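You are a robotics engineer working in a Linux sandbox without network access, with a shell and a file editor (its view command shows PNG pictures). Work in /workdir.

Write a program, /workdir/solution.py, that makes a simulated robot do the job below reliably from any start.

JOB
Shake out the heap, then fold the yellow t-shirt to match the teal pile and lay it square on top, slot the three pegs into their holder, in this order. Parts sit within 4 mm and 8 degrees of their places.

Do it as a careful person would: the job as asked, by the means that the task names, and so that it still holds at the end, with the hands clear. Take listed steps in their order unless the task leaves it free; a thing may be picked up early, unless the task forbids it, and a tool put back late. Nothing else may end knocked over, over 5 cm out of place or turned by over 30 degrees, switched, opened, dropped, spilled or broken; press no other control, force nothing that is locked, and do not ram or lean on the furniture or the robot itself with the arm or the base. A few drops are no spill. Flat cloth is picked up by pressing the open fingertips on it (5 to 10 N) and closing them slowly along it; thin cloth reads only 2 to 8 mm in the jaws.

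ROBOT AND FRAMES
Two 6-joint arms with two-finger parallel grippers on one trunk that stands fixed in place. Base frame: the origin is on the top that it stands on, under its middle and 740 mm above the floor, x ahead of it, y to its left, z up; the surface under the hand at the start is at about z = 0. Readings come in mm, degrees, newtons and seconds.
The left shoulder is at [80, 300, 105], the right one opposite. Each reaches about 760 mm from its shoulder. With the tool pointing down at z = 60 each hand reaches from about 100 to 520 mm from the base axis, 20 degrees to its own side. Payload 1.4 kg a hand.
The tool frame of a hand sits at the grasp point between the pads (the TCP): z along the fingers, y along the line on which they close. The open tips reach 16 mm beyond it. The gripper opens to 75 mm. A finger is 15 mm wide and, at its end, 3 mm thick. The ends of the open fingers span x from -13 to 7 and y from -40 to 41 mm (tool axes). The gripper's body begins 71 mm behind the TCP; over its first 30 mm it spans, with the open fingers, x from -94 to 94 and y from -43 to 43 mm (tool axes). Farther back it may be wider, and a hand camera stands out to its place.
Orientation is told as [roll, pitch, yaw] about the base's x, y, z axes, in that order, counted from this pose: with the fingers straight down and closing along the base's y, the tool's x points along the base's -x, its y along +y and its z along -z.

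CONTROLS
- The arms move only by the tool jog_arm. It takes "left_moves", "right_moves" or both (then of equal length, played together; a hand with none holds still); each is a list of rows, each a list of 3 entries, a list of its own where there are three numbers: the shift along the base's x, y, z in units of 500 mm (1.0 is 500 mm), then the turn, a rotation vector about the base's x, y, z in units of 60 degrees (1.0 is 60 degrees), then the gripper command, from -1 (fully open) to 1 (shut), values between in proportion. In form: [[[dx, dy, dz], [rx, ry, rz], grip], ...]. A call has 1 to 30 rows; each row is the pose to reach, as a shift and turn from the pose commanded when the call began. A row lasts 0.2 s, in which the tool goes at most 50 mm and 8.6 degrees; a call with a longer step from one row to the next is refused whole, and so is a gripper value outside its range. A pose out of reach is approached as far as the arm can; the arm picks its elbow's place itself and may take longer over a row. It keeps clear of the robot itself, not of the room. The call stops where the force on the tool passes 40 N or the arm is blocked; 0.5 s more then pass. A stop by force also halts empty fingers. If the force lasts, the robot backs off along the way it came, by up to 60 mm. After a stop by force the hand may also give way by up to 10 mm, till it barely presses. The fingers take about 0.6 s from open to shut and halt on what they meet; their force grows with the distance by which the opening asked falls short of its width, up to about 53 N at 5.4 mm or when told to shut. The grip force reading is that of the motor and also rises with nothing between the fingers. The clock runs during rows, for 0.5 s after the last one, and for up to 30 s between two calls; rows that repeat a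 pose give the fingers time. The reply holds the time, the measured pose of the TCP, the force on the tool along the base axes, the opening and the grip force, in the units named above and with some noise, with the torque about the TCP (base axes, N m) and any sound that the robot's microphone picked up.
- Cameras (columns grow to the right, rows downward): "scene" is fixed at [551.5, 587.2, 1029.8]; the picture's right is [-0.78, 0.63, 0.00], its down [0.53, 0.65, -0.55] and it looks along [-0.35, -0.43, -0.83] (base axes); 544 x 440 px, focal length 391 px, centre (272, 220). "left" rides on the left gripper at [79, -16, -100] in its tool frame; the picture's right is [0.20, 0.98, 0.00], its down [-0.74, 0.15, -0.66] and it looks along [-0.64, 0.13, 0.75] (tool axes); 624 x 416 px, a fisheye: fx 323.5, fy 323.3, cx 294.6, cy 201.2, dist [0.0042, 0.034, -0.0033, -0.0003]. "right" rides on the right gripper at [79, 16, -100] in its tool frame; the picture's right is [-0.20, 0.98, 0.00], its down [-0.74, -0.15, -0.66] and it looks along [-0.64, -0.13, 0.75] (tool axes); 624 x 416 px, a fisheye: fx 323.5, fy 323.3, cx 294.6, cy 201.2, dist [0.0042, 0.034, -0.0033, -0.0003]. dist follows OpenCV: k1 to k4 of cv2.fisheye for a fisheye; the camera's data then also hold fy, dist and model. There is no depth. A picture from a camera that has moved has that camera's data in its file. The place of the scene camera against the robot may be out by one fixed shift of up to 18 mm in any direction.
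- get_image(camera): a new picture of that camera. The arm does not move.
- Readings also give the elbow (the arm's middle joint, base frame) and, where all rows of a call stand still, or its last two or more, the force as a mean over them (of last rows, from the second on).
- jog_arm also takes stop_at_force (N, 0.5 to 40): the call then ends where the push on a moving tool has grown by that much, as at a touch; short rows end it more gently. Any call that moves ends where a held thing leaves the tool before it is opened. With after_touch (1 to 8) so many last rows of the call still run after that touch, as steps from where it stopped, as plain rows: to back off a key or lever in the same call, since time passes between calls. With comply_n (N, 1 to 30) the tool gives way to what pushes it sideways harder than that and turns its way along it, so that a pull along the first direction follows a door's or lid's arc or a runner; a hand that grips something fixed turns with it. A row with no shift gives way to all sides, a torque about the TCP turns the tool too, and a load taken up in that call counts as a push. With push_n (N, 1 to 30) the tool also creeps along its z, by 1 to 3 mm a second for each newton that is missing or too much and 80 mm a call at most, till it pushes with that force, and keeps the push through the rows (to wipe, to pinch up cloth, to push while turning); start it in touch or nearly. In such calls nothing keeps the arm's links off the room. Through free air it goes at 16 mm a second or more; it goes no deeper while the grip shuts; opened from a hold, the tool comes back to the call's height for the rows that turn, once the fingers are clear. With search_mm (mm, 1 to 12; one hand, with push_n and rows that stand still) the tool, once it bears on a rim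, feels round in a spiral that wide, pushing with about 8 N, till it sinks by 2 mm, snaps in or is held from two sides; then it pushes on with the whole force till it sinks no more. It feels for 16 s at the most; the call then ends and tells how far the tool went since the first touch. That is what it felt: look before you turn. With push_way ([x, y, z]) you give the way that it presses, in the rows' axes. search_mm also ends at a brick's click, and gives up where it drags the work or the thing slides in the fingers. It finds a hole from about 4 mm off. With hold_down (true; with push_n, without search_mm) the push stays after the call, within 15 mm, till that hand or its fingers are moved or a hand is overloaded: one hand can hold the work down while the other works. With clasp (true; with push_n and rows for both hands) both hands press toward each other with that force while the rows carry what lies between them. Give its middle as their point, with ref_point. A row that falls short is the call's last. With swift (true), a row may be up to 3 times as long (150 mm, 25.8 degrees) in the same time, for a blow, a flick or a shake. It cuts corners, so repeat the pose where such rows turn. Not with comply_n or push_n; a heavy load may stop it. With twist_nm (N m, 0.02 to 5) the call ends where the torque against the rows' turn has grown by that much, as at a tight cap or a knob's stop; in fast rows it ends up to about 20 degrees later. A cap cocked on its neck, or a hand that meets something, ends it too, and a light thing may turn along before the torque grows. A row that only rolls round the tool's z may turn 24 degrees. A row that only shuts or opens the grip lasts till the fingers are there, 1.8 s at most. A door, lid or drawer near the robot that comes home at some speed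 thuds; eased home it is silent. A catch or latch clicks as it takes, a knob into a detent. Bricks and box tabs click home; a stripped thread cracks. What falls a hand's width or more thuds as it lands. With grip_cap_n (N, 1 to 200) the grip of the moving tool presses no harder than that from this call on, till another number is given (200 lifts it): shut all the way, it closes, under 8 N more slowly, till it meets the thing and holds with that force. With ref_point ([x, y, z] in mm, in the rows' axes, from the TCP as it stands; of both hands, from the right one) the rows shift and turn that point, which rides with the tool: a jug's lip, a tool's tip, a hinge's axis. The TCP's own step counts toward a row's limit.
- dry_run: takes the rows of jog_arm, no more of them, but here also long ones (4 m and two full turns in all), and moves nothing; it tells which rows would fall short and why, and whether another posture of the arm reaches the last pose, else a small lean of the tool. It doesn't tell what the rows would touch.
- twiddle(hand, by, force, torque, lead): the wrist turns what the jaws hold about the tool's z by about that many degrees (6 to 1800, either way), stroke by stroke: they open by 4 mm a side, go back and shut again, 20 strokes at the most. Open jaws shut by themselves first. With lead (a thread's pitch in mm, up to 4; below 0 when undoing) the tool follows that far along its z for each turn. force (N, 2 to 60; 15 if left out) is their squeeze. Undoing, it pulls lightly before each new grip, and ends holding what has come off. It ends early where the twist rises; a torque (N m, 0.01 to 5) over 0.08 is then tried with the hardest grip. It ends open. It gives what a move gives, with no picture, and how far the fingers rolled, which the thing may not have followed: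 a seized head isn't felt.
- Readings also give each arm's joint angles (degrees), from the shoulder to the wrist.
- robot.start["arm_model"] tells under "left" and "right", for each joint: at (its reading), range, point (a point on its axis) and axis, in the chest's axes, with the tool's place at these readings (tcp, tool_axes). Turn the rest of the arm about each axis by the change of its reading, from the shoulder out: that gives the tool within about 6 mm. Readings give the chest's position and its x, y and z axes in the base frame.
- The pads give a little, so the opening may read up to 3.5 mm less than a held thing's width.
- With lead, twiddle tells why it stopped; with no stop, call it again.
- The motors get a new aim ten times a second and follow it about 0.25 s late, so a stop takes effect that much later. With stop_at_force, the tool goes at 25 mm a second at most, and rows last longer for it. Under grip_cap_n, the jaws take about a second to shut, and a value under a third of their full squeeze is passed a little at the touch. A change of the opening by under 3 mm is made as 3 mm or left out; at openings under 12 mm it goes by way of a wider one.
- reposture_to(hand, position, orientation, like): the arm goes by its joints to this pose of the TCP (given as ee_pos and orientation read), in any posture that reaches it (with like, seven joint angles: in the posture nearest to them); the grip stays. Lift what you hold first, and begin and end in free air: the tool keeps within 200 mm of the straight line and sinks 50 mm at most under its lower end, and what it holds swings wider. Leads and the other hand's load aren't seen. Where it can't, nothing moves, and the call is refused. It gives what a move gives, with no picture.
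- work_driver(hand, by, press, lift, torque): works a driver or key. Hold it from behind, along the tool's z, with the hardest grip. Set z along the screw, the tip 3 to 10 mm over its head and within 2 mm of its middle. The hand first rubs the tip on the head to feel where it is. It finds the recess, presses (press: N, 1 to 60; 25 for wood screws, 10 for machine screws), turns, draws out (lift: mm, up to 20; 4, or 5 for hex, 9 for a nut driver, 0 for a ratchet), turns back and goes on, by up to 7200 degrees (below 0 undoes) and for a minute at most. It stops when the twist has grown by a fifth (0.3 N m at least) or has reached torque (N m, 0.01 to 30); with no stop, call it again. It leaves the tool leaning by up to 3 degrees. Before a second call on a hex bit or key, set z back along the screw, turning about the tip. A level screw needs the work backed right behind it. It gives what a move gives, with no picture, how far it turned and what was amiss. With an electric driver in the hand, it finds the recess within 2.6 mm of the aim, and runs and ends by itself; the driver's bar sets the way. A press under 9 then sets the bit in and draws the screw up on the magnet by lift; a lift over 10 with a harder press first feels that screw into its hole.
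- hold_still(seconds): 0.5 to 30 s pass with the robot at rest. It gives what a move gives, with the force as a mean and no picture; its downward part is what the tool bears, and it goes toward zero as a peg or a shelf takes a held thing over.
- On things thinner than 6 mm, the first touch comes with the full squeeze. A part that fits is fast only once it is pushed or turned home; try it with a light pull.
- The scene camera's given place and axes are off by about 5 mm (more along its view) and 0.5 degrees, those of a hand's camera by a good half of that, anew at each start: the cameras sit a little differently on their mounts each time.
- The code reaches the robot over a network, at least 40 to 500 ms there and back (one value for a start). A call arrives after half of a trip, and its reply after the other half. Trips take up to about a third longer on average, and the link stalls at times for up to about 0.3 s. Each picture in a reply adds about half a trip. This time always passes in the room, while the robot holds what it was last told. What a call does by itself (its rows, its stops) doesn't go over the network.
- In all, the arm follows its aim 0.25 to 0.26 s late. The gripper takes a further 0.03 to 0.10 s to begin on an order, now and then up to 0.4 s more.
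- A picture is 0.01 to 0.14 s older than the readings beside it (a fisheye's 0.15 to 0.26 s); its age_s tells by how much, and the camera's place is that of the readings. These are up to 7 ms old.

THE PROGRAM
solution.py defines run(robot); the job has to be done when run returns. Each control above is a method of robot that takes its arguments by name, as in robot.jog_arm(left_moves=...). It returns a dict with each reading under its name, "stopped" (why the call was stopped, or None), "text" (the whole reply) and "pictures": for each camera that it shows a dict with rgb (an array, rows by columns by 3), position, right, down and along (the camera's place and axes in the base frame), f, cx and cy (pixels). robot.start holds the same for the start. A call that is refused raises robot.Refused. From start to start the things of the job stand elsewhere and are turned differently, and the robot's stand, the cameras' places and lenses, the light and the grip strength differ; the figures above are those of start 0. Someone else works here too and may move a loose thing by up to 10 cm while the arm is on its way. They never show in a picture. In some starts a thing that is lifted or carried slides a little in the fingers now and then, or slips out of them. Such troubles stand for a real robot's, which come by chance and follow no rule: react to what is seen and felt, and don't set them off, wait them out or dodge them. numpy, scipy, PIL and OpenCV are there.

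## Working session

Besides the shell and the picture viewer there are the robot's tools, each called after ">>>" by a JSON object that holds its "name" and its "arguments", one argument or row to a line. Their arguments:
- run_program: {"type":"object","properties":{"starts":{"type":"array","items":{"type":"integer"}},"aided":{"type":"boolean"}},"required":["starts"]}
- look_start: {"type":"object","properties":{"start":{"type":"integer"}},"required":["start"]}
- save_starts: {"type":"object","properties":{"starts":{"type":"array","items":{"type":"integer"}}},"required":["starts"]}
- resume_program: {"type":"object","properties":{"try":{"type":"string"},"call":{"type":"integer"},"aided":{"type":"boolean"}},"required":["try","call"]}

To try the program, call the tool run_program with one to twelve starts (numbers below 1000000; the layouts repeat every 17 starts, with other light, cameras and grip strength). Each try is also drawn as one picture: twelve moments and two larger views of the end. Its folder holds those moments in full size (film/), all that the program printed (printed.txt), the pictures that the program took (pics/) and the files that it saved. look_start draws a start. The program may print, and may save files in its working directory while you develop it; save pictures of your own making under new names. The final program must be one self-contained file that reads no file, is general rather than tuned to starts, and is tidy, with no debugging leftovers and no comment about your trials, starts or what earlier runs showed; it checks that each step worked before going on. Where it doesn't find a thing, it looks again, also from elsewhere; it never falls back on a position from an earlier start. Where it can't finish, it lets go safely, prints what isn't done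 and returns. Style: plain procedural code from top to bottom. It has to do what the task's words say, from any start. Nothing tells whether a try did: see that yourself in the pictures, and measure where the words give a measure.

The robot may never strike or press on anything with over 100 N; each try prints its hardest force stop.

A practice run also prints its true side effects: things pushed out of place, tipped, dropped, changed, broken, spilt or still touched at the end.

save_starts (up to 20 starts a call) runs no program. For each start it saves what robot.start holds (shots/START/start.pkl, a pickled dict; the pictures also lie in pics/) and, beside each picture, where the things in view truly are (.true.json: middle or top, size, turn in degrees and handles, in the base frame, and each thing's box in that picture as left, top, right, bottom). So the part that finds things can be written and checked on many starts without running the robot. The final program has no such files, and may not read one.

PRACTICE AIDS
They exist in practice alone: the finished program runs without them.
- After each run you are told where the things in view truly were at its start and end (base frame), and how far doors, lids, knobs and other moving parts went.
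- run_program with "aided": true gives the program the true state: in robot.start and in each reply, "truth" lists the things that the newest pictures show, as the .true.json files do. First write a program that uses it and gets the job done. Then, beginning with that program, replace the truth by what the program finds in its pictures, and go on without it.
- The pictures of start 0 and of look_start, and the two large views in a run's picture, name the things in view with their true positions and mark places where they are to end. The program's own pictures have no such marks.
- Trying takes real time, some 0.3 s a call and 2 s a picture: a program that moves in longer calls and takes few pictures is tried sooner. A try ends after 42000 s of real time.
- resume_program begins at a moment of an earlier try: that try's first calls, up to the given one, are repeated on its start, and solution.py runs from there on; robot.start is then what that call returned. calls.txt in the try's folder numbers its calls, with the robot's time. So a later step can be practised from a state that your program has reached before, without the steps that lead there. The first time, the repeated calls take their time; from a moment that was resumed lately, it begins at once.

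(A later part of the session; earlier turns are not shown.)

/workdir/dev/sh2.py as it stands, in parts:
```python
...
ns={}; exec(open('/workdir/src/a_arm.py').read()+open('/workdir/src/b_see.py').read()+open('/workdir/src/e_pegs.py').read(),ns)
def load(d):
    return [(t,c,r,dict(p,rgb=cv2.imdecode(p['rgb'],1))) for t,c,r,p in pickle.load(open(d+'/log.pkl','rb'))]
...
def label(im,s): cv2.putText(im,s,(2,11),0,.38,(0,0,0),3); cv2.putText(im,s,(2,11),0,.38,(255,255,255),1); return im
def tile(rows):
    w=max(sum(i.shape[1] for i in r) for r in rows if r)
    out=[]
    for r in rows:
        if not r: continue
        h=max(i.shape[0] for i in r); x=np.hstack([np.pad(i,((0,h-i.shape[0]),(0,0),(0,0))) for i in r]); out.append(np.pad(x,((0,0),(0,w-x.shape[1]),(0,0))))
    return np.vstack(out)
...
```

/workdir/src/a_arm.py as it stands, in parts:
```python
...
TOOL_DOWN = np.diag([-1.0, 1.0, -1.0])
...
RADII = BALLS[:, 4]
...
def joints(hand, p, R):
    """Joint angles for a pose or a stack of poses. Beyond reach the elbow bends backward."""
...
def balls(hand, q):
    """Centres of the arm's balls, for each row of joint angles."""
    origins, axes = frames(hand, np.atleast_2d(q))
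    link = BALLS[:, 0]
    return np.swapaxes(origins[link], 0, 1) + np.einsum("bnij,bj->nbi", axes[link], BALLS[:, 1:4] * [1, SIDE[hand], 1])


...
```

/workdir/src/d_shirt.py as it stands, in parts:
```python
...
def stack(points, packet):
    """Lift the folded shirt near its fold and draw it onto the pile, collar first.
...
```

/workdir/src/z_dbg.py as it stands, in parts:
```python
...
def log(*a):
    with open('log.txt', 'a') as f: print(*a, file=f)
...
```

View /tmp/p.jpg

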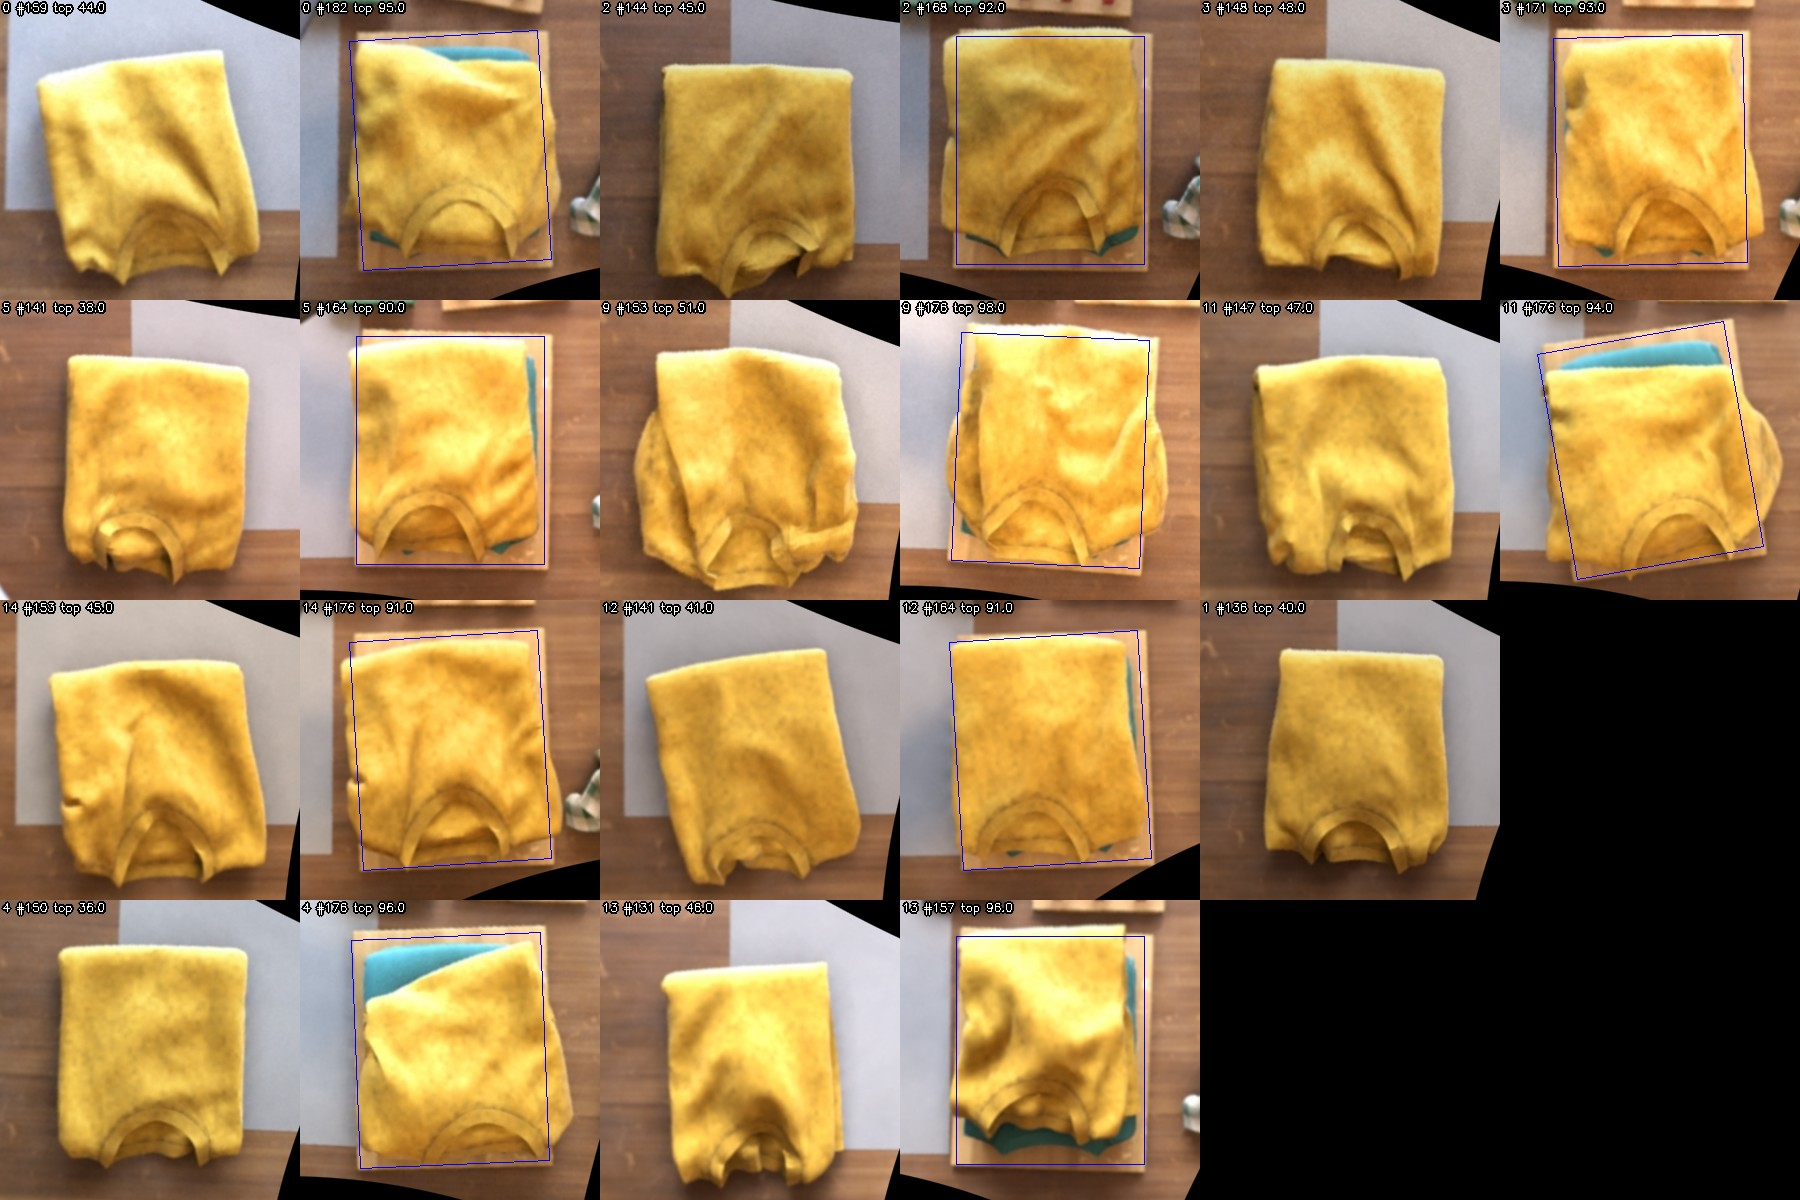

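```bash
cd /workdir; awk '/stack \{/{f=1} f' runs/032_start1/log.txt | grep -v "TRUTH" | cut -c1-230 | head -50; for s in 0 4 11 13 12 2; do echo == $s; awk '/stack \{/{f=1} f&&/see_stack/{exit} f' runs/032_start$s/log.txt | grep "^    [lr]\|reach" | cut -c1-150 | head -12; done; tail -3 runs/032_start6/log.txt | cut -c1-200
```

```text
  stack {'left': (array([276.,  45.]), array([ 327., -421.]), 8.7), 'right': (array([268., -60.]), array([ 329., -532.]), 4.1)} span 106.0 hang 152 aside 4.0
#150 stack.carry.go t 280.6 wall 5249  
    left [249.4   4.4 209.2] err [ 5.  5. -9.] [-58.9, -33.6, -1.4] F [-1.5, -0.1, -0.2] w 5.2
    right [ 238.5 -108.   209.7] err [ 1. -2. -8.] [27.4, -25.5, -6.0] F [-1.8, 0.2, -3.0] w 3.8
#151 stack.carry.go t 285.1 wall 5423  ['left hand out of reach, approached as far as the arm can: row 17 (row 17: the arm would meet the other arm; short by 21.0 mm and 4.0 degrees)']
    left [ 195.4 -412.5  219.8] err [ 9. 16. -2.] [-96.9, -35.1, 6.6] F [-1.4, 5.6, 0.0] w 4.9
    right [ 188.3 -531.2  210.2] err [-0.  7. -7.] [-40.0, -26.1, 6.5] F [0.9, 3.1, 3.3] w 3.8
#152 stack.carry.go t 286.1 wall 5482  ['left hand out of reach, approached as far as the arm can: row 1 (row 1: the arm would meet the other arm; short by 17.0 mm and 5.0 degrees)']
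    left [ 194.9 -413.3  220.2] err [ 8. 15. -1.] [-97.7, -35.2, 6.8] F [0.2, 2.6, 1.6] w 4.9
    right [ 190.3 -534.9  214.5] err [ 2.  4. -3.] [-41.4, -26.6, 7.1] F [-1.2, 5.2, -2.6] w 3.8
#153 stack.carry.go t 287.1 wall 5529  ['left hand out of reach, approached as far as the arm can: row 1 (row 1: the arm would meet the other arm; short by 16.0 mm and 4.0 degrees)']
    left [ 194.8 -413.4  220.1] err [ 8. 15. -1.] [-97.7, -35.2, 6.9] F [-0.4, 2.0, 0.9] w 4.9
    right [ 190.3 -536.4  215.5] err [ 2.  2. -2.] [-42.5, -26.1, 7.2] F [0.1, 3.5, 2.0] w 3.8
#155 stack.carry.go t 288.9 wall 5612  ['left hand out of reach, approached as far as the arm can: row 1 (row 1: the arm would meet the other arm; short by 15.0 mm and 1.0 degrees)']
    left [ 195.1 -414.6  217.7] err [-132.    7.  147.] [-97.5, -35.0, 7.0] F [3.1, -6.6, 1.2] w 5.2
    right [ 190.9 -538.   201.5] err [-138.   -7.  134.] [-45.6, -27.3, 8.4] F [-0.5, 5.7, 2.7] w 3.8
#156 stack.carry.go t 290.0 wall 5666  ['left hand out of reach, approached as far as the arm can: row 1 (row 1: the arm would meet the other arm; short by 26.0 mm and 4.0 degrees)', 'right hand out of reach, approached as far as 
    left [ 195.  -414.8  217.1] err [-132.    7.  146.] [-97.4, -35.0, 7.1] F [2.7, -4.3, 2.5] w 5.2
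    right [ 189.8 -538.4  199. ] err [-139.   -7.  132.] [-44.9, -27.7, 7.8] F [-0.7, 6.0, 2.5] w 3.8
#157 stack.carry.go t 291.1 wall 5726 stopped in row 2 (left hand): the arm was blocked (hand on the other arm); the commanded pose is now the measured one ['left hand out of reach, approached as far as the arm can: row 1 (row 1: 
    left [ 196.9 -415.1  215. ] err [-130.    6.  144.] [-96.8, -34.2, 7.0] F [1.4, -5.6, 2.0] w 4.9
    right [ 191.8 -530.2  192.2] err [-137.    1.  125.] [-41.9, -28.3, 7.5] F [0.0, 1.0, 2.3] w 3.8
#158 stack.carry.go t 292.2 wall 5777  ['left hand out of reach, approached as far as the arm can: row 1 (row 1: the arm would meet the other arm; short by 10.0 mm and 2.0 degrees)', 'right hand out of reach, approached as far as 
    left [ 197.3 -415.1  214.9] err [-130.    6.  144.] [-96.8, -34.2, 7.1] F [3.5, -4.6, 0.9] w 4.9
    right [ 190.8 -532.2  194.1] err [-138.   -1.  127.] [-42.2, -28.1, 7.3] F [-1.5, 3.1, -1.0] w 3.8
#159 stack.carry.go t 293.3 wall 5823  ['left hand out of reach, approached as far as the arm can: row 1 (row 1: the arm would meet the other arm; short by 25.0 mm and 3.0 degrees)']
    left [ 197.2 -415.1  214.7] err [-130.    6.  144.] [-96.7, -34.2, 7.1] F [2.4, -5.3, 1.4] w 5.2
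    right [ 189.5 -535.1  190.6] err [-140.   -4.  124.] [-42.8, -28.4, 7.2] F [1.4, 5.8, 1.0] w 3.8
#160 stack.carry.go t 294.2 wall 5858 stopped in row 1 (left hand): the arm was blocked (hand on the other arm); the commanded pose is now the measured one ['left hand out of reach, approached as far as the arm can: row 1 (row 1: 
    left [ 198.9 -415.   211.8] err [-128.    6.  141.] [-95.9, -33.5, 7.0] F [1.6, -2.0, 0.2] w 4.9
    right [ 191.1 -528.3  185.2] err [-138.    3.  118.] [-40.6, -28.9, 7.0] F [0.8, 2.8, 0.3] w 3.8
#161 stack.carry.go t 295.2 wall 5909  ['left hand out of reach, approached as far as the arm can: row 1 (row 1: the arm would meet the other arm; short by 4.0 mm and 3.0 degrees)', 'right hand out of reach, approached as far as t
    left [ 197.9 -416.3  213.9] err [-129.    5.  143.] [-97.2, -33.5, 7.0] F [-0.7, 2.9, 1.4] w 4.9
    right [ 191.8 -532.1  194.4] err [-137.   -1.  127.] [-40.9, -28.4, 6.9] F [-1.3, 2.9, -1.2] w 3.8
#162 stack.carry.go t 296.3 wall 5955  ['left hand out of reach, approached as far as the arm can: row 1 (row 1: the arm would meet the other arm; short by 19.0 mm and 3.0 degrees)', 'the right upper arm leant on something, up to 
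    left [ 196.6 -416.8  212.8] err [-130.    5.  142.] [-97.1, -33.7, 6.7] F [1.3, 1.5, 2.3] w 5.2
    right [ 188.7 -535.2  192.8] err [-141.   -4.  126.] [-44.2, -27.5, 7.8] F [0.5, 2.8, 3.1] w 3.8
#163 stack.carry.go t 297.3 wall 5991 stopped in row 1 (left hand): the arm was blocked (hand on the other arm); the commanded pose is now the measured one ['left hand out of reach, approached as far as the arm can: row 1 (row 1: 
    left [ 198.1 -416.5  211.1] err [-129.    5.  140.] [-96.4, -33.0, 6.6] F [0.1, -0.6, 1.8] w 4.9
    right [ 190.2 -529.1  187.9] err [-139.    2.  121.] [-42.2, -28.0, 7.6] F [-1.3, 1.7, 1.1] w 3.8
STOPPED the arm was stopped: stopped in row 1 (left hand): the arm was blocked (hand on the other arm); the commanded pose is now the measured one
#165 put_down.let_go.go t 299.7 wall 6047  ['left hand out of reach, approached as far as the arm can: row 5 (row 5: the arm would meet the other arm; short by 1.0 mm and 3.0 degrees)']
    left [ 197.4 -417.2  228. ] err [ -1.  -1. -56.] [-103.4, -33.0, 14.5] F [2.1, -1.5, 1.7] w 35.1
#166 put_down.let_go.go t 301.5 wall 6076  ['left hand out of reach, approached as far as the arm can: row 5 (row 5: the arm would meet the other arm; short by 3.0 mm and 2.0 degrees)']
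    left [ 197.1 -416.7  283. ] err [-1. -0. -1.] [-128.9, -52.8, 20.1] F [2.9, -3.6, 0.0] w 35.1
  fly [250, 262, 262, 270, 270]
#167 put_down.draw_out.park t 307.8 wall 6168  
    left [-177.8  593.7  144.8] err [ 7.  3. -5.] [1.0, -12.5, 126.7] F [-3.0, 2.7, 2.0] w 35.1
#168 put_down.draw_out.go t 313.7 wall 6272  
    right [331.6  66.7 449.5] err [ 2. -8. -0.] [64.1, -25.7, -27.2] F [-0.5, 0.2, -0.6] w 3.5
== 0
    left [211.9  51.3 221. ] err [ 5.  5. -8.] [-54.0, -33.4, 12.2] F [-1.3, 0.8, -2.9] w 4.8
    right [227.6 -76.3 223.5] err [ 3. -2. -6.] [28.6, -28.7, 7.7] F [-1.7, -0.4, -2.5] w 3.5
    left [ 185.5 -292.4  233.6] err [-1. -1.  1.] [-78.5, -31.7, 4.0] F [-1.6, 2.7, -1.7] w 4.8
    right [ 180.7 -415.3  229.2] err [-0.  2.  0.] [-17.5, -25.8, 3.3] F [-0.4, -0.5, 0.8] w 3.5
    left [ 339.3 -295.7   76.2] err [ 1. -1.  5.] [-74.7, -4.2, 3.1] F [-3.9, 4.5, 0.4] w 4.8
    right [ 332.  -421.8   68.1] err [-1. -1.  1.] [21.9, -4.3, 4.6] F [-4.1, 2.1, 0.0] w 3.5
    left [ 336.8 -249.7  140.2] err [ 0. -1. -5.] [-74.8, -3.1, 3.2] F [-0.3, -1.6, -2.5] w 22.9
    right [ 341.5 -468.1  129.8] err [ 2.  0. -2.] [14.2, -13.2, 0.9] F [-0.1, -0.4, -1.0] w 21.6
    left [331.1 151.7 151.7] err [1. 2. 2.] [0.3, -13.6, -0.8] F [2.0, -1.8, 2.5] w 22.9
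== 4
    left [250.   -1.4 217.8] err [ 2.  6. -7.] [-55.9, -29.8, 1.6] F [-1.9, 2.2, -3.0] w 3.2
    right [ 247.8 -138.7  217. ] err [ 6. -3. -7.] [29.3, -30.2, -2.0] F [-1.1, -0.5, -2.8] w 4.0
    left [ 161.2 -416.   228.8] err [ 1. -2.  0.] [-101.5, -34.6, -0.4] F [-1.4, 6.0, 1.1] w 3.0
    right [ 156.3 -543.5  224.3] err [-1.  3. -0.] [-56.8, -24.8, 7.3] F [1.6, 0.4, 1.9] w 3.8
#167 stack.carry.go t 247.9 wall 5115  ['left hand out of reach, approached as far as the arm can: row 2 (row 2: the arm would meet the other arm; sho
    left [ 167.5 -415.3  230. ] err [-143.   -0.  159.] [-105.0, -34.0, 2.2] F [1.6, 3.4, 3.7] w 3.0
    right [ 155.  -545.6  216.2] err [-152.    2.  149.] [-48.4, -24.4, 7.1] F [-1.1, 1.8, -1.9] w 3.8
#168 stack.carry.go t 248.8 wall 5139  ['left hand out of reach, approached as far as the arm can: row 1 (row 1: the arm would meet the other arm; sho
    left [ 167.6 -415.3  230.2] err [-143.   -0.  159.] [-105.0, -34.0, 2.3] F [2.5, 0.0, 4.1] w 3.0
    right [ 154.9 -545.6  216.3] err [-152.    2.  149.] [-48.4, -24.4, 7.1] F [-0.3, 1.3, -2.7] w 3.8
#169 stack.carry.go t 249.6 wall 5165  ['right hand out of reach, approached as far as the arm can: row 1 (row 1: the arm would meet the other arm; sh
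    left [ 165.4 -415.1  224. ] err [-145.   -0.  153.] [-104.7, -33.4, 0.2] F [0.3, 5.3, 2.8] w 3.0
== 11
    left [215.9   9.8 219.9] err [ 4.  3. -8.] [-58.3, -35.7, 3.8] F [0.9, -1.4, 1.3] w 4.2
    right [ 218.5 -128.1  222.7] err [ 5. -1. -5.] [29.8, -30.0, -1.7] F [-1.9, 0.0, -3.1] w 3.0
#162 stack.carry.go t 248.7 wall 5130  ['left hand out of reach, approached as far as the arm can: row 17 (row 17: the arm would meet the other arm; s
    left [ 162.5 -391.3  232.1] err [9. 8. 1.] [-111.9, -40.4, 9.0] F [-0.2, 2.2, -0.2] w 3.9
    right [ 166.5 -533.6  225.7] err [-1.  3. -2.] [-52.4, -21.3, 10.5] F [1.5, 1.2, 1.3] w 3.0
#163 stack.carry.go t 249.5 wall 5155  ['left hand out of reach, approached as far as the arm can: row 1 (row 1: the arm would meet the other arm; sho
    left [ 161.4 -391.4  231.7] err [8. 8. 0.] [-111.8, -40.4, 8.9] F [-1.0, 2.9, 0.5] w 3.9
    right [ 167.4 -536.4  226. ] err [-0.  0. -1.] [-53.4, -21.2, 10.3] F [-1.2, 0.0, -1.6] w 3.0
#164 stack.carry.go t 250.3 wall 5184  ['left hand out of reach, approached as far as the arm can: row 1 (row 1: the arm would meet the other arm; sho
    left [ 161.4 -391.4  231.7] err [8. 8. 0.] [-111.8, -40.4, 8.9] F [-0.4, 2.4, 0.4] w 3.9
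    right [ 167.3 -536.9  227.2] err [-0. -0. -0.] [-53.8, -21.4, 10.1] F [-1.1, -0.4, -0.3] w 3.0
#166 stack.carry.go t 251.6 wall 5233  ['right hand out of reach, approached as far as the arm can: row 1 (row 1: the arm would meet the other arm; sh
== 13
    left [237.   -2.  216.8] err [  4.   3. -10.] [-60.1, -31.0, 7.7] F [-1.6, 0.8, -2.7] w 5.3
    right [ 241.4 -117.5  221.8] err [ 4. -1. -5.] [31.1, -27.9, 0.1] F [1.9, 0.2, -1.7] w 5.3
    left [ 181.1 -437.6  231.8] err [ 2. -2.  1.] [-109.5, -38.5, 8.8] F [-2.1, 6.4, -0.3] w 4.9
    right [ 167.4 -551.8  224.8] err [-1. -1. -2.] [-31.0, -27.6, 2.0] F [-1.3, 1.0, -1.5] w 4.8
#148 stack.carry.go t 263.5 wall 5069  ['left hand out of reach, approached as far as the arm can: row 3 (row 3: the arm would meet the other arm; sho
    left [ 181.5 -436.2  207.4] err [-149.   -3.  136.] [-101.6, -34.4, 6.4] F [-1.1, 2.6, -1.8] w 4.9
    right [ 172.6 -551.3  198. ] err [-147.   -2.  131.] [-34.8, -29.6, 4.1] F [0.6, 2.3, -2.2] w 4.2
#149 stack.carry.go t 264.6 wall 5107  ['right hand out of reach, approached as far as the arm can: row 2 (row 2: the arm would meet the other arm; sh
    left [ 199.2 -436.1  193.3] err [-132.   -3.  122.] [-96.2, -31.8, 6.0] F [-2.6, 6.3, 0.0] w 4.9
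    right [ 186.7 -553.1  190.1] err [-133.   -4.  123.] [-24.5, -30.1, 2.5] F [0.3, 1.8, -2.0] w 4.2
    left [ 332.2 -433.6   71. ] err [ 1. -0.  0.] [-88.8, -2.8, 20.3] F [-4.6, 7.6, 2.5] w 4.9
    right [ 321.3 -549.4   68.7] err [ 1. -0.  2.] [14.7, -8.8, -1.3] F [-3.4, 3.9, -1.2] w 4.1
== 12
    left [223.6  63.9 223.1] err [ 6.  2. -9.] [-56.1, -31.9, 15.3] F [-1.5, 0.5, -2.9] w 5.1
    right [234.8 -57.4 224.5] err [ 3. -3. -7.] [27.0, -26.6, 8.9] F [-1.2, -0.5, -4.2] w 5.9
    left [ 214.6 -244.7  236.7] err [-1.  0.  1.] [-79.9, -29.5, 5.5] F [-1.8, 2.9, -0.5] w 5.1
    right [ 211.7 -364.4  233. ] err [-1.  2.  1.] [-7.6, -29.9, 4.3] F [0.7, 0.5, 0.8] w 5.9
    left [ 341.1 -245.8   76. ] err [ 0. -0.  5.] [-74.9, -2.5, 3.7] F [-3.3, 3.8, 0.7] w 5.1
    right [ 334.  -368.3   66.9] err [-3. -2. -0.] [21.5, -3.8, 2.8] F [-3.5, 1.1, 0.3] w 5.5
    left [ 338.5 -199.6  139.7] err [ 1. -0. -5.] [-74.4, -1.3, 3.5] F [-0.3, 0.1, -2.3] w 23.0
    right [ 345.7 -414.2  127.5] err [ 2. -0. -3.] [17.5, -8.9, 1.1] F [0.7, -0.1, -1.9] w 23.8
    left [328.  151.4 155.2] err [-2.  1.  5.] [-1.9, -14.5, 1.4] F [3.0, -1.7, 1.7] w 23.0
== 2
    left [232.4  11.6 230.4] err [ 3.  2. -6.] [-60.5, -30.7, 1.9] F [-2.4, 0.4, -2.2] w 7.7
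    right [ 234.3 -125.7  229.3] err [ 5. -2. -7.] [29.9, -26.9, -4.8] F [-0.7, -0.2, -2.9] w 6.0
    left [ 177.1 -436.1  242.4] err [-1. -1.  2.] [-104.2, -34.6, 5.2] F [-1.7, 6.7, -1.0] w 5.3
    right [ 167.3 -569.9  236. ] err [ 0.  2. -1.] [-54.0, -29.0, 5.3] F [0.5, -1.1, 1.2] w 4.9
    left [ 338.3 -430.7   73.2] err [-1. -1.  2.] [-88.9, -5.5, 18.6] F [-2.2, 3.4, 1.2] w 5.3
    right [ 326.3 -570.3   70.5] err [-2. -4.  3.] [8.8, -7.1, -1.6] F [-3.4, 3.6, -1.2] w 4.7
    left [ 325.6 -385.4  137.6] err [ 3.  1. -5.] [-88.6, -4.2, 18.1] F [3.1, -6.4, -1.8] w 23.3
    right [ 327.6 -579.4   67.5] err [-1.  2.  0.] [9.1, -6.8, -2.2] F [-3.8, 3.8, -0.8] w 4.7
    right [ 329.2 -625.7  125.5] err [ 2.  1. -3.] [0.3, -14.7, -2.4] F [-0.5, -0.7, -1.9] w 22.7
    left [332.1 149.2 154.6] err [ 2. -1.  5.] [-1.3, -12.7, 0.9] F [2.4, -1.8, 1.5] w 23.3
#69 shake_out.lay_crosswise.take_hem t 112.4 wall 2481  
    left [4.460e+02 1.915e+02 2.000e-01] err [-2.  5. -4.] [7.2, 1.4, -118.3] F [-4.2, 1.6, 7.3] w 3.0
    right [332.1 -35.2  -4.5] err [ -0.   7. -10.] [8.3, 24.5, -77.0] F [-2.4, -0.7, 6.9] w 1.2
```

```bash
cd /workdir; python - <<'E'
import sys; sys.path.insert(0,'dev')
from sh2 import *
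ims=[]
for s in (0,2,3,5,9,11,14,12,1,4,13):
    L=load('runs/032_start%d'%s); E=[e for e in L if e[0] in('stack','job') and e[1]=='scene']
    t,c,r,p=E[0]; u,v=ns['project'](p,np.array([r['left_ee_pos'],r['right_ee_pos']],float).mean(0)-[0,0,40])
    u,v=int(u),int(v); im=np.pad(p['rgb'],((80,80),(80,80),(0,0)))[v+80-55:v+80+55,u+80-55:u+80+55,::-1]
    ims.append(label(cv2.resize(im,None,fx=3.6,fy=3.6,interpolation=cv2.INTER_CUBIC),str(s)))
cv2.imwrite('/tmp/p.jpg',tile([ims[i:i+4] for i in range(0,11,4)]))
E
```

```text
(no output)
```

View /tmp/p.jpg

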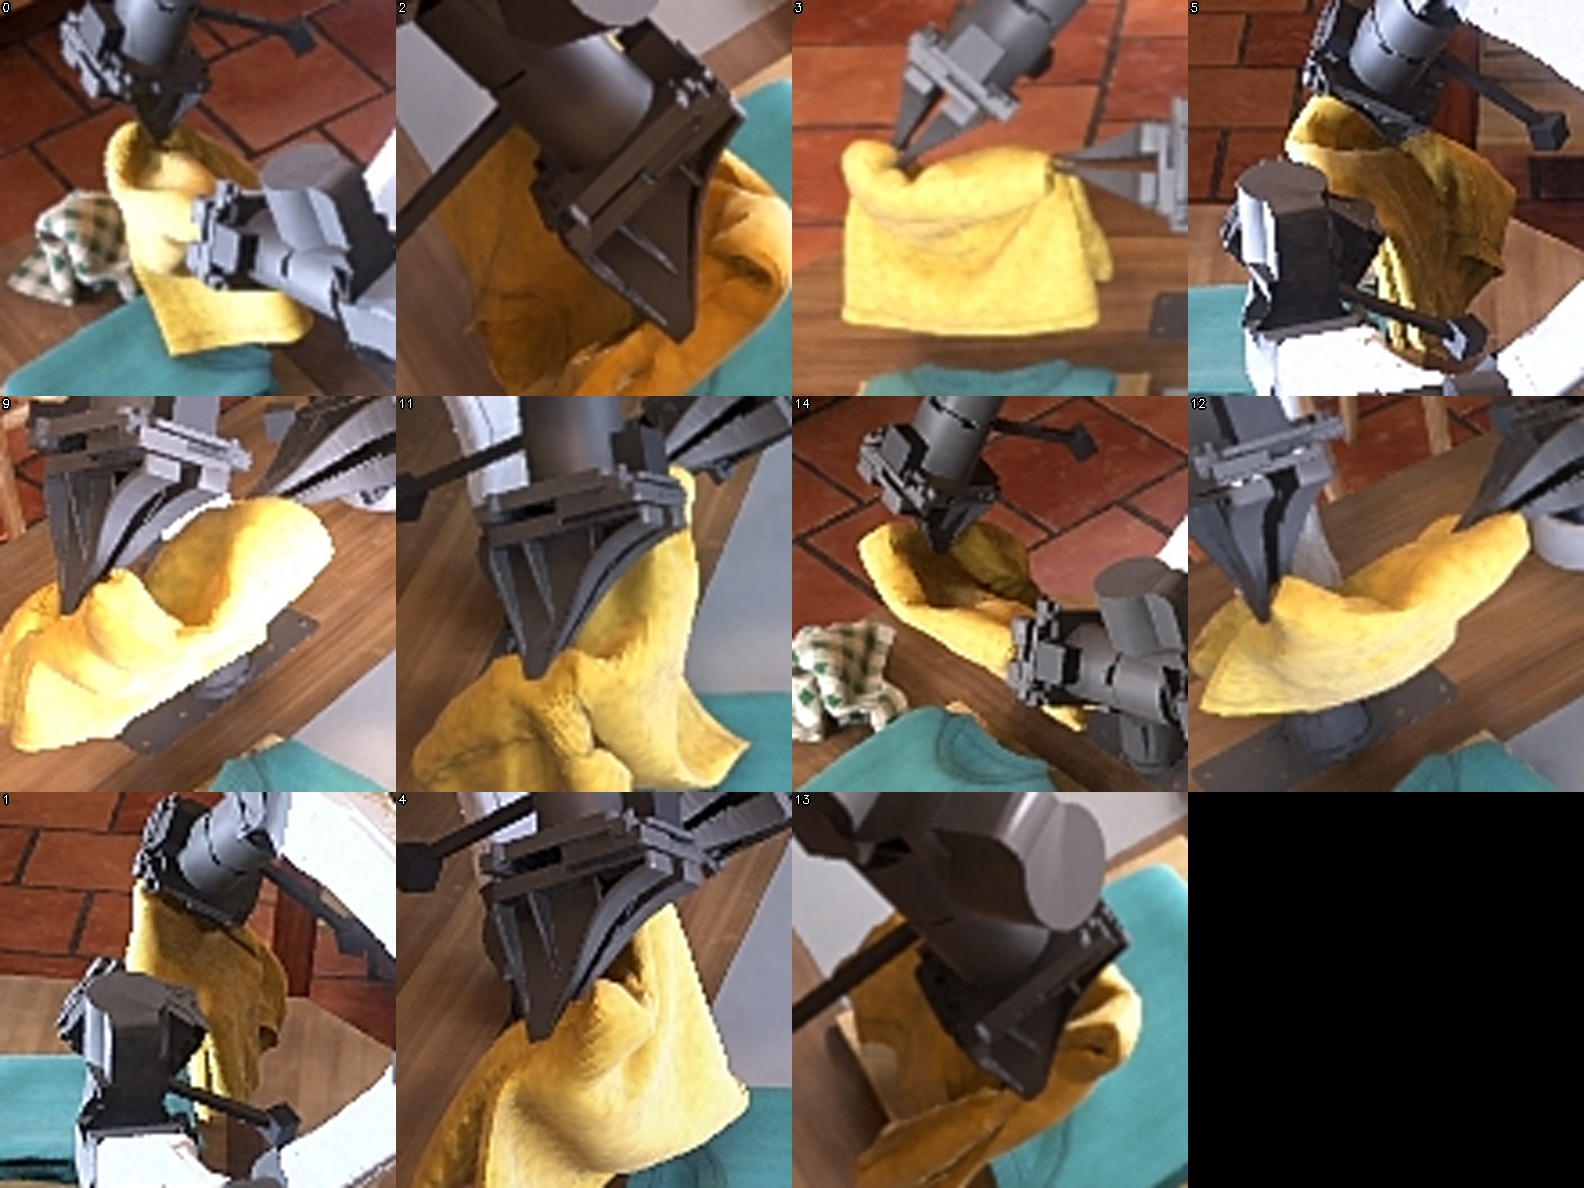

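```bash
cd /workdir; cat > dev/gaps.py <<'E'
import sys; sys.path.insert(0,'/workdir/dev')
from sh2 import *
import glob
globals().update({k:v for k,v in ns.items() if not k.startswith('__')})
def P(l):
    m=re.match(r'\s+(\w+) \[([^\]]*)\] err \[[^\]]*\] \[([^\]]*)\]',l)
    return np.array(m[2].split(),float),Rot.from_euler('xyz',eval('['+m[3]+']'),degrees=True).as_matrix()@TOOL_DOWN
for d in sys.argv[1:]:
    L=open(d+'/log.txt').read().split('\n'); n=0
    for i,l in enumerate(L):
        if re.match(r'#\d+ stack.carry',l) and L[i+2].startswith('    right') and L[i+1].startswith('    left'):
            a,b=P(L[i+1]),P(L[i+2])
            if a[0][1]>-100 or a[0][2]<100: continue
            A,B=balls('left',joints('left',*a))[0],balls('right',joints('right',*b))[0]
            G=np.linalg.norm(A[:,None]-B,axis=-1)-RADII[:,None]-RADII; k=np.unravel_index(G.argmin(),G.shape)
            n+=1
            if n<3: print(d[5:],a[0].round(),b[0].round(),'gap %.0f'%G.min(),tuple(map(int,k)),A[k[0]].round(),B[k[1]].round(),joints('right',*b).round(),'MEET' if 'meet' in l else '')
E
python dev/gaps.py runs/032_start{0,1,2,3,4,5,9,11,12,13,14}; for d in runs/028_* runs/031_* runs/032_*; do echo "${d:5} $(grep -h 'stack {' $d/log.txt | grep -o '), [0-9.]*)' | tr -d '),' | tr '\n' ' ') -> $(awk '/stack \{/{f=1} f&&/^#[0-9]+ stack.let_go/{exit} f&&/^    left/{l=$NF} f&&/^    right/{r=$NF} END{print l,r}' $d/log.txt)"; done | paste - - - | column -t
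```

```text
032_start0 [ 186. -292.  234.] [ 181. -415.  229.] gap 51 (13, 0) [  82. -172.  233.] [  11. -261.  214.] [-39. -37. 104.  82.   3. -37.] 
032_start1 [ 195. -412.  220.] [ 188. -531.  210.] gap 38 (13, 0) [ 110. -285.  179.] [  21. -250.  214.] [-53. -38. 120.  51.  -2. -50.] MEET
032_start1 [ 195. -413.  220.] [ 190. -535.  214.] gap 39 (13, 0) [ 110. -286.  177.] [  21. -249.  213.] [-53. -38. 120.  49.  -3. -51.] MEET
032_start2 [ 177. -436.  242.] [ 167. -570.  236.] gap 43 (13, 0) [ 104. -306.  187.] [  23. -240.  208.] [-58. -41. 126.  37.  -6. -52.] 
032_start3 [ 188. -434.  224.] [ 182. -555.  216.] gap 44 (13, 0) [ 104. -305.  184.] [  22. -240.  207.] [-58. -42. 127.  39.   0. -54.] 
032_start4 [ 161. -416.  229.] [ 156. -544.  224.] gap 37 (13, 0) [  98. -279.  179.] [   8. -233.  194.] [-52. -49. 132.  39. -13. -53.] 
032_start4 [ 168. -415.  230.] [ 155. -546.  216.] gap 33 (13, 0) [ 102. -281.  174.] [  22. -235.  203.] [-60. -44. 126.  45.  -2. -57.] MEET
032_start5 [ 194. -400.  219.] [ 182. -516.  211.] gap 44 (13, 0) [ 120. -264.  184.] [  17. -254.  214.] [-47. -38. 118.  56. -10. -43.] 
032_start9 [ 185. -376.  240.] [ 165. -498.  232.] gap 41 (13, 0) [ 106. -238.  233.] [   6. -249.  204.] [-43. -44. 117.  59. -15. -38.] 
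032_start11 [ 162. -391.  232.] [ 166. -534.  226.] gap 39 (13, 0) [  99. -266.  158.] [   9. -239.  199.] [-50. -46. 127.  45. -11. -56.] MEET
032_start11 [ 161. -391.  232.] [ 167. -536.  226.] gap 39 (13, 0) [  98. -266.  157.] [   8. -240.  199.] [-49. -46. 128.  44. -13. -56.] MEET
032_start12 [ 215. -245.  237.] [ 212. -364.  233.] gap 101 (16, 16) [ 210. -235.  237.] [ 204. -364.  240.] [-25. -35. 102.  84.   7. -25.] 
032_start13 [ 181. -438.  232.] [ 167. -552.  225.] gap 44 (13, 0) [ 112. -312.  163.] [  43. -259.  226.] [-67. -28. 108.  61.  11. -57.] 
032_start13 [ 182. -436.  207.] [ 173. -551.  198.] gap 43 (13, 0) [ 102. -307.  158.] [  37. -249.  219.] [-66. -34. 120.  51.  11. -56.] MEET
032_start14 [ 179. -284.  230.] [ 179. -418.  224.] gap 63 (13, 0) [  79. -161.  216.] [   7. -265.  214.] [-34. -38. 106.  81.  -4. -30.] bash: column: command not found
```

```bash
cd /workdir; ls; wc -l src/*; cat src/job32.py
```

```text
dev
old
pics
runs
shots
solution.py
src
start0
   333 src/a_arm.py
   318 src/b_see.py
     1 src/build.sh
   227 src/c_cloth.py
   389 src/d_shirt.py
   383 src/e_pegs.py
   112 src/fake.py
    11 src/fk.py
     1 src/ids.py
    50 src/job11.py
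    32 src/job13.py
    58 src/job14.py
    48 src/job15.py
    18 src/job16.py
    32 src/job17.py
    11 src/job18.py
    41 src/job19.py
    40 src/job23.py
    10 src/job24.py
    44 src/job26.py
    37 src/job28.py
    46 src/job31.py
    44 src/job32.py
    41 src/z_dbg.py
  2327 total
def job():
    state['pile'] = find_pile()
    choose_lane(state['pile'])
    try:
        hem, along = shake_out()
        calibrate(hem, along)
        points, along = fold_sides(hem, along, V['width'])
        points, packet = fold_in_half(points, along); V['pics'] = V['pics2']
        pile = stack(points, packet)
        see_stack(*pile); park(pile[0], 200); look('scene')
    except Setback as e:
        log('STOPPED', e); print('STOPPED', e); look('scene'); put_down(); park()
    V['pics'] = 0
    if V['pegs']: slot_pegs()
    park(); look('scene')
def run(robot):
    begin(robot); V.update(VAR[which(robot)]); log(V)
    try: job()
    except Setback as e: log('STOPPED', e); print('STOPPED', e); park(); look('scene')
    finally: dump()
DEF = dict(trace=0, pics=0, pics2=0, pegs=1, tries=7, hemx=152, udepth=22,
    views=((30, 110, 190, -70), (30, -110, 210, 70), (380, 110, 190, 70), (380, -110, 190, -70), (200, 0, 330, 0), (60, 0, 230, 0)),
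    width=168, taper=4, slack=0, roll_in=(7, 4), rise=.75, lift=10, round=1, fstep=34, trail=40, brush=22, serr=70,
    over=32, cslant=35, cback=14, cdepth=27, cslope=12, cleast=2, crise=.38, cend=24, clean=20, csweep=180, cbrush=28, ctaut=0, centre=.8,
    pleft=(60, 28), pright=(60, 28), pslope=(15, 15), proll=(30, 25), pleast=3, pout=(14, 3), pside=(10, 1), ptaut=2, pclear=-10, pdrag=-12, psag=4, plean=25, pcarry=30, plift=.4,
    ppath=((.82, .88, 80), (.52, .63, 60), (.22, .32, 35), (.05, .14, 18)), pend=17, pstep=26, pbrush=36, pgap=18,
    tpush=7, aside=6, roll=18, pitch=4, pitch2=0, cx=1.5, cy=4, ex=0, ey=18, ey2=15, back=4, sstep=3, ipush=4, sunk=4.9, prounds=8)
def side(back, **k): return dict(pleft=(back, 28), pright=(back, 28), **k)
VAR = {i: dict(DEF) for i in IDS}
HIGH = dict(pclear=-3, pdrag=-3)
for i, d in {
    0: side(58, over=26, cleast=1.5),
    2: side(68, over=40, cleast=1.5, **HIGH),
    3: side(58, over=40, cdepth=30, ctaut=3),
    5: side(68, over=26, cdepth=30),
    6: side(58, over=26, cleast=1.5, ctaut=3, **HIGH),
    9: side(68, over=40, cleast=1.5, ctaut=3),
    11: side(58, over=40, cdepth=30, **HIGH),
    14: side(68, over=26, cdepth=30, ctaut=3, **HIGH),
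    12: side(58, over=40, cleast=1.5),
    1: side(68, over=26, cleast=1.5, ctaut=3),
    4: side(58, over=26, cdepth=30, ctaut=3, **HIGH),
    13: side(68, over=40, cdepth=30, **HIGH),
}.items(): VAR[i].update(d)
```

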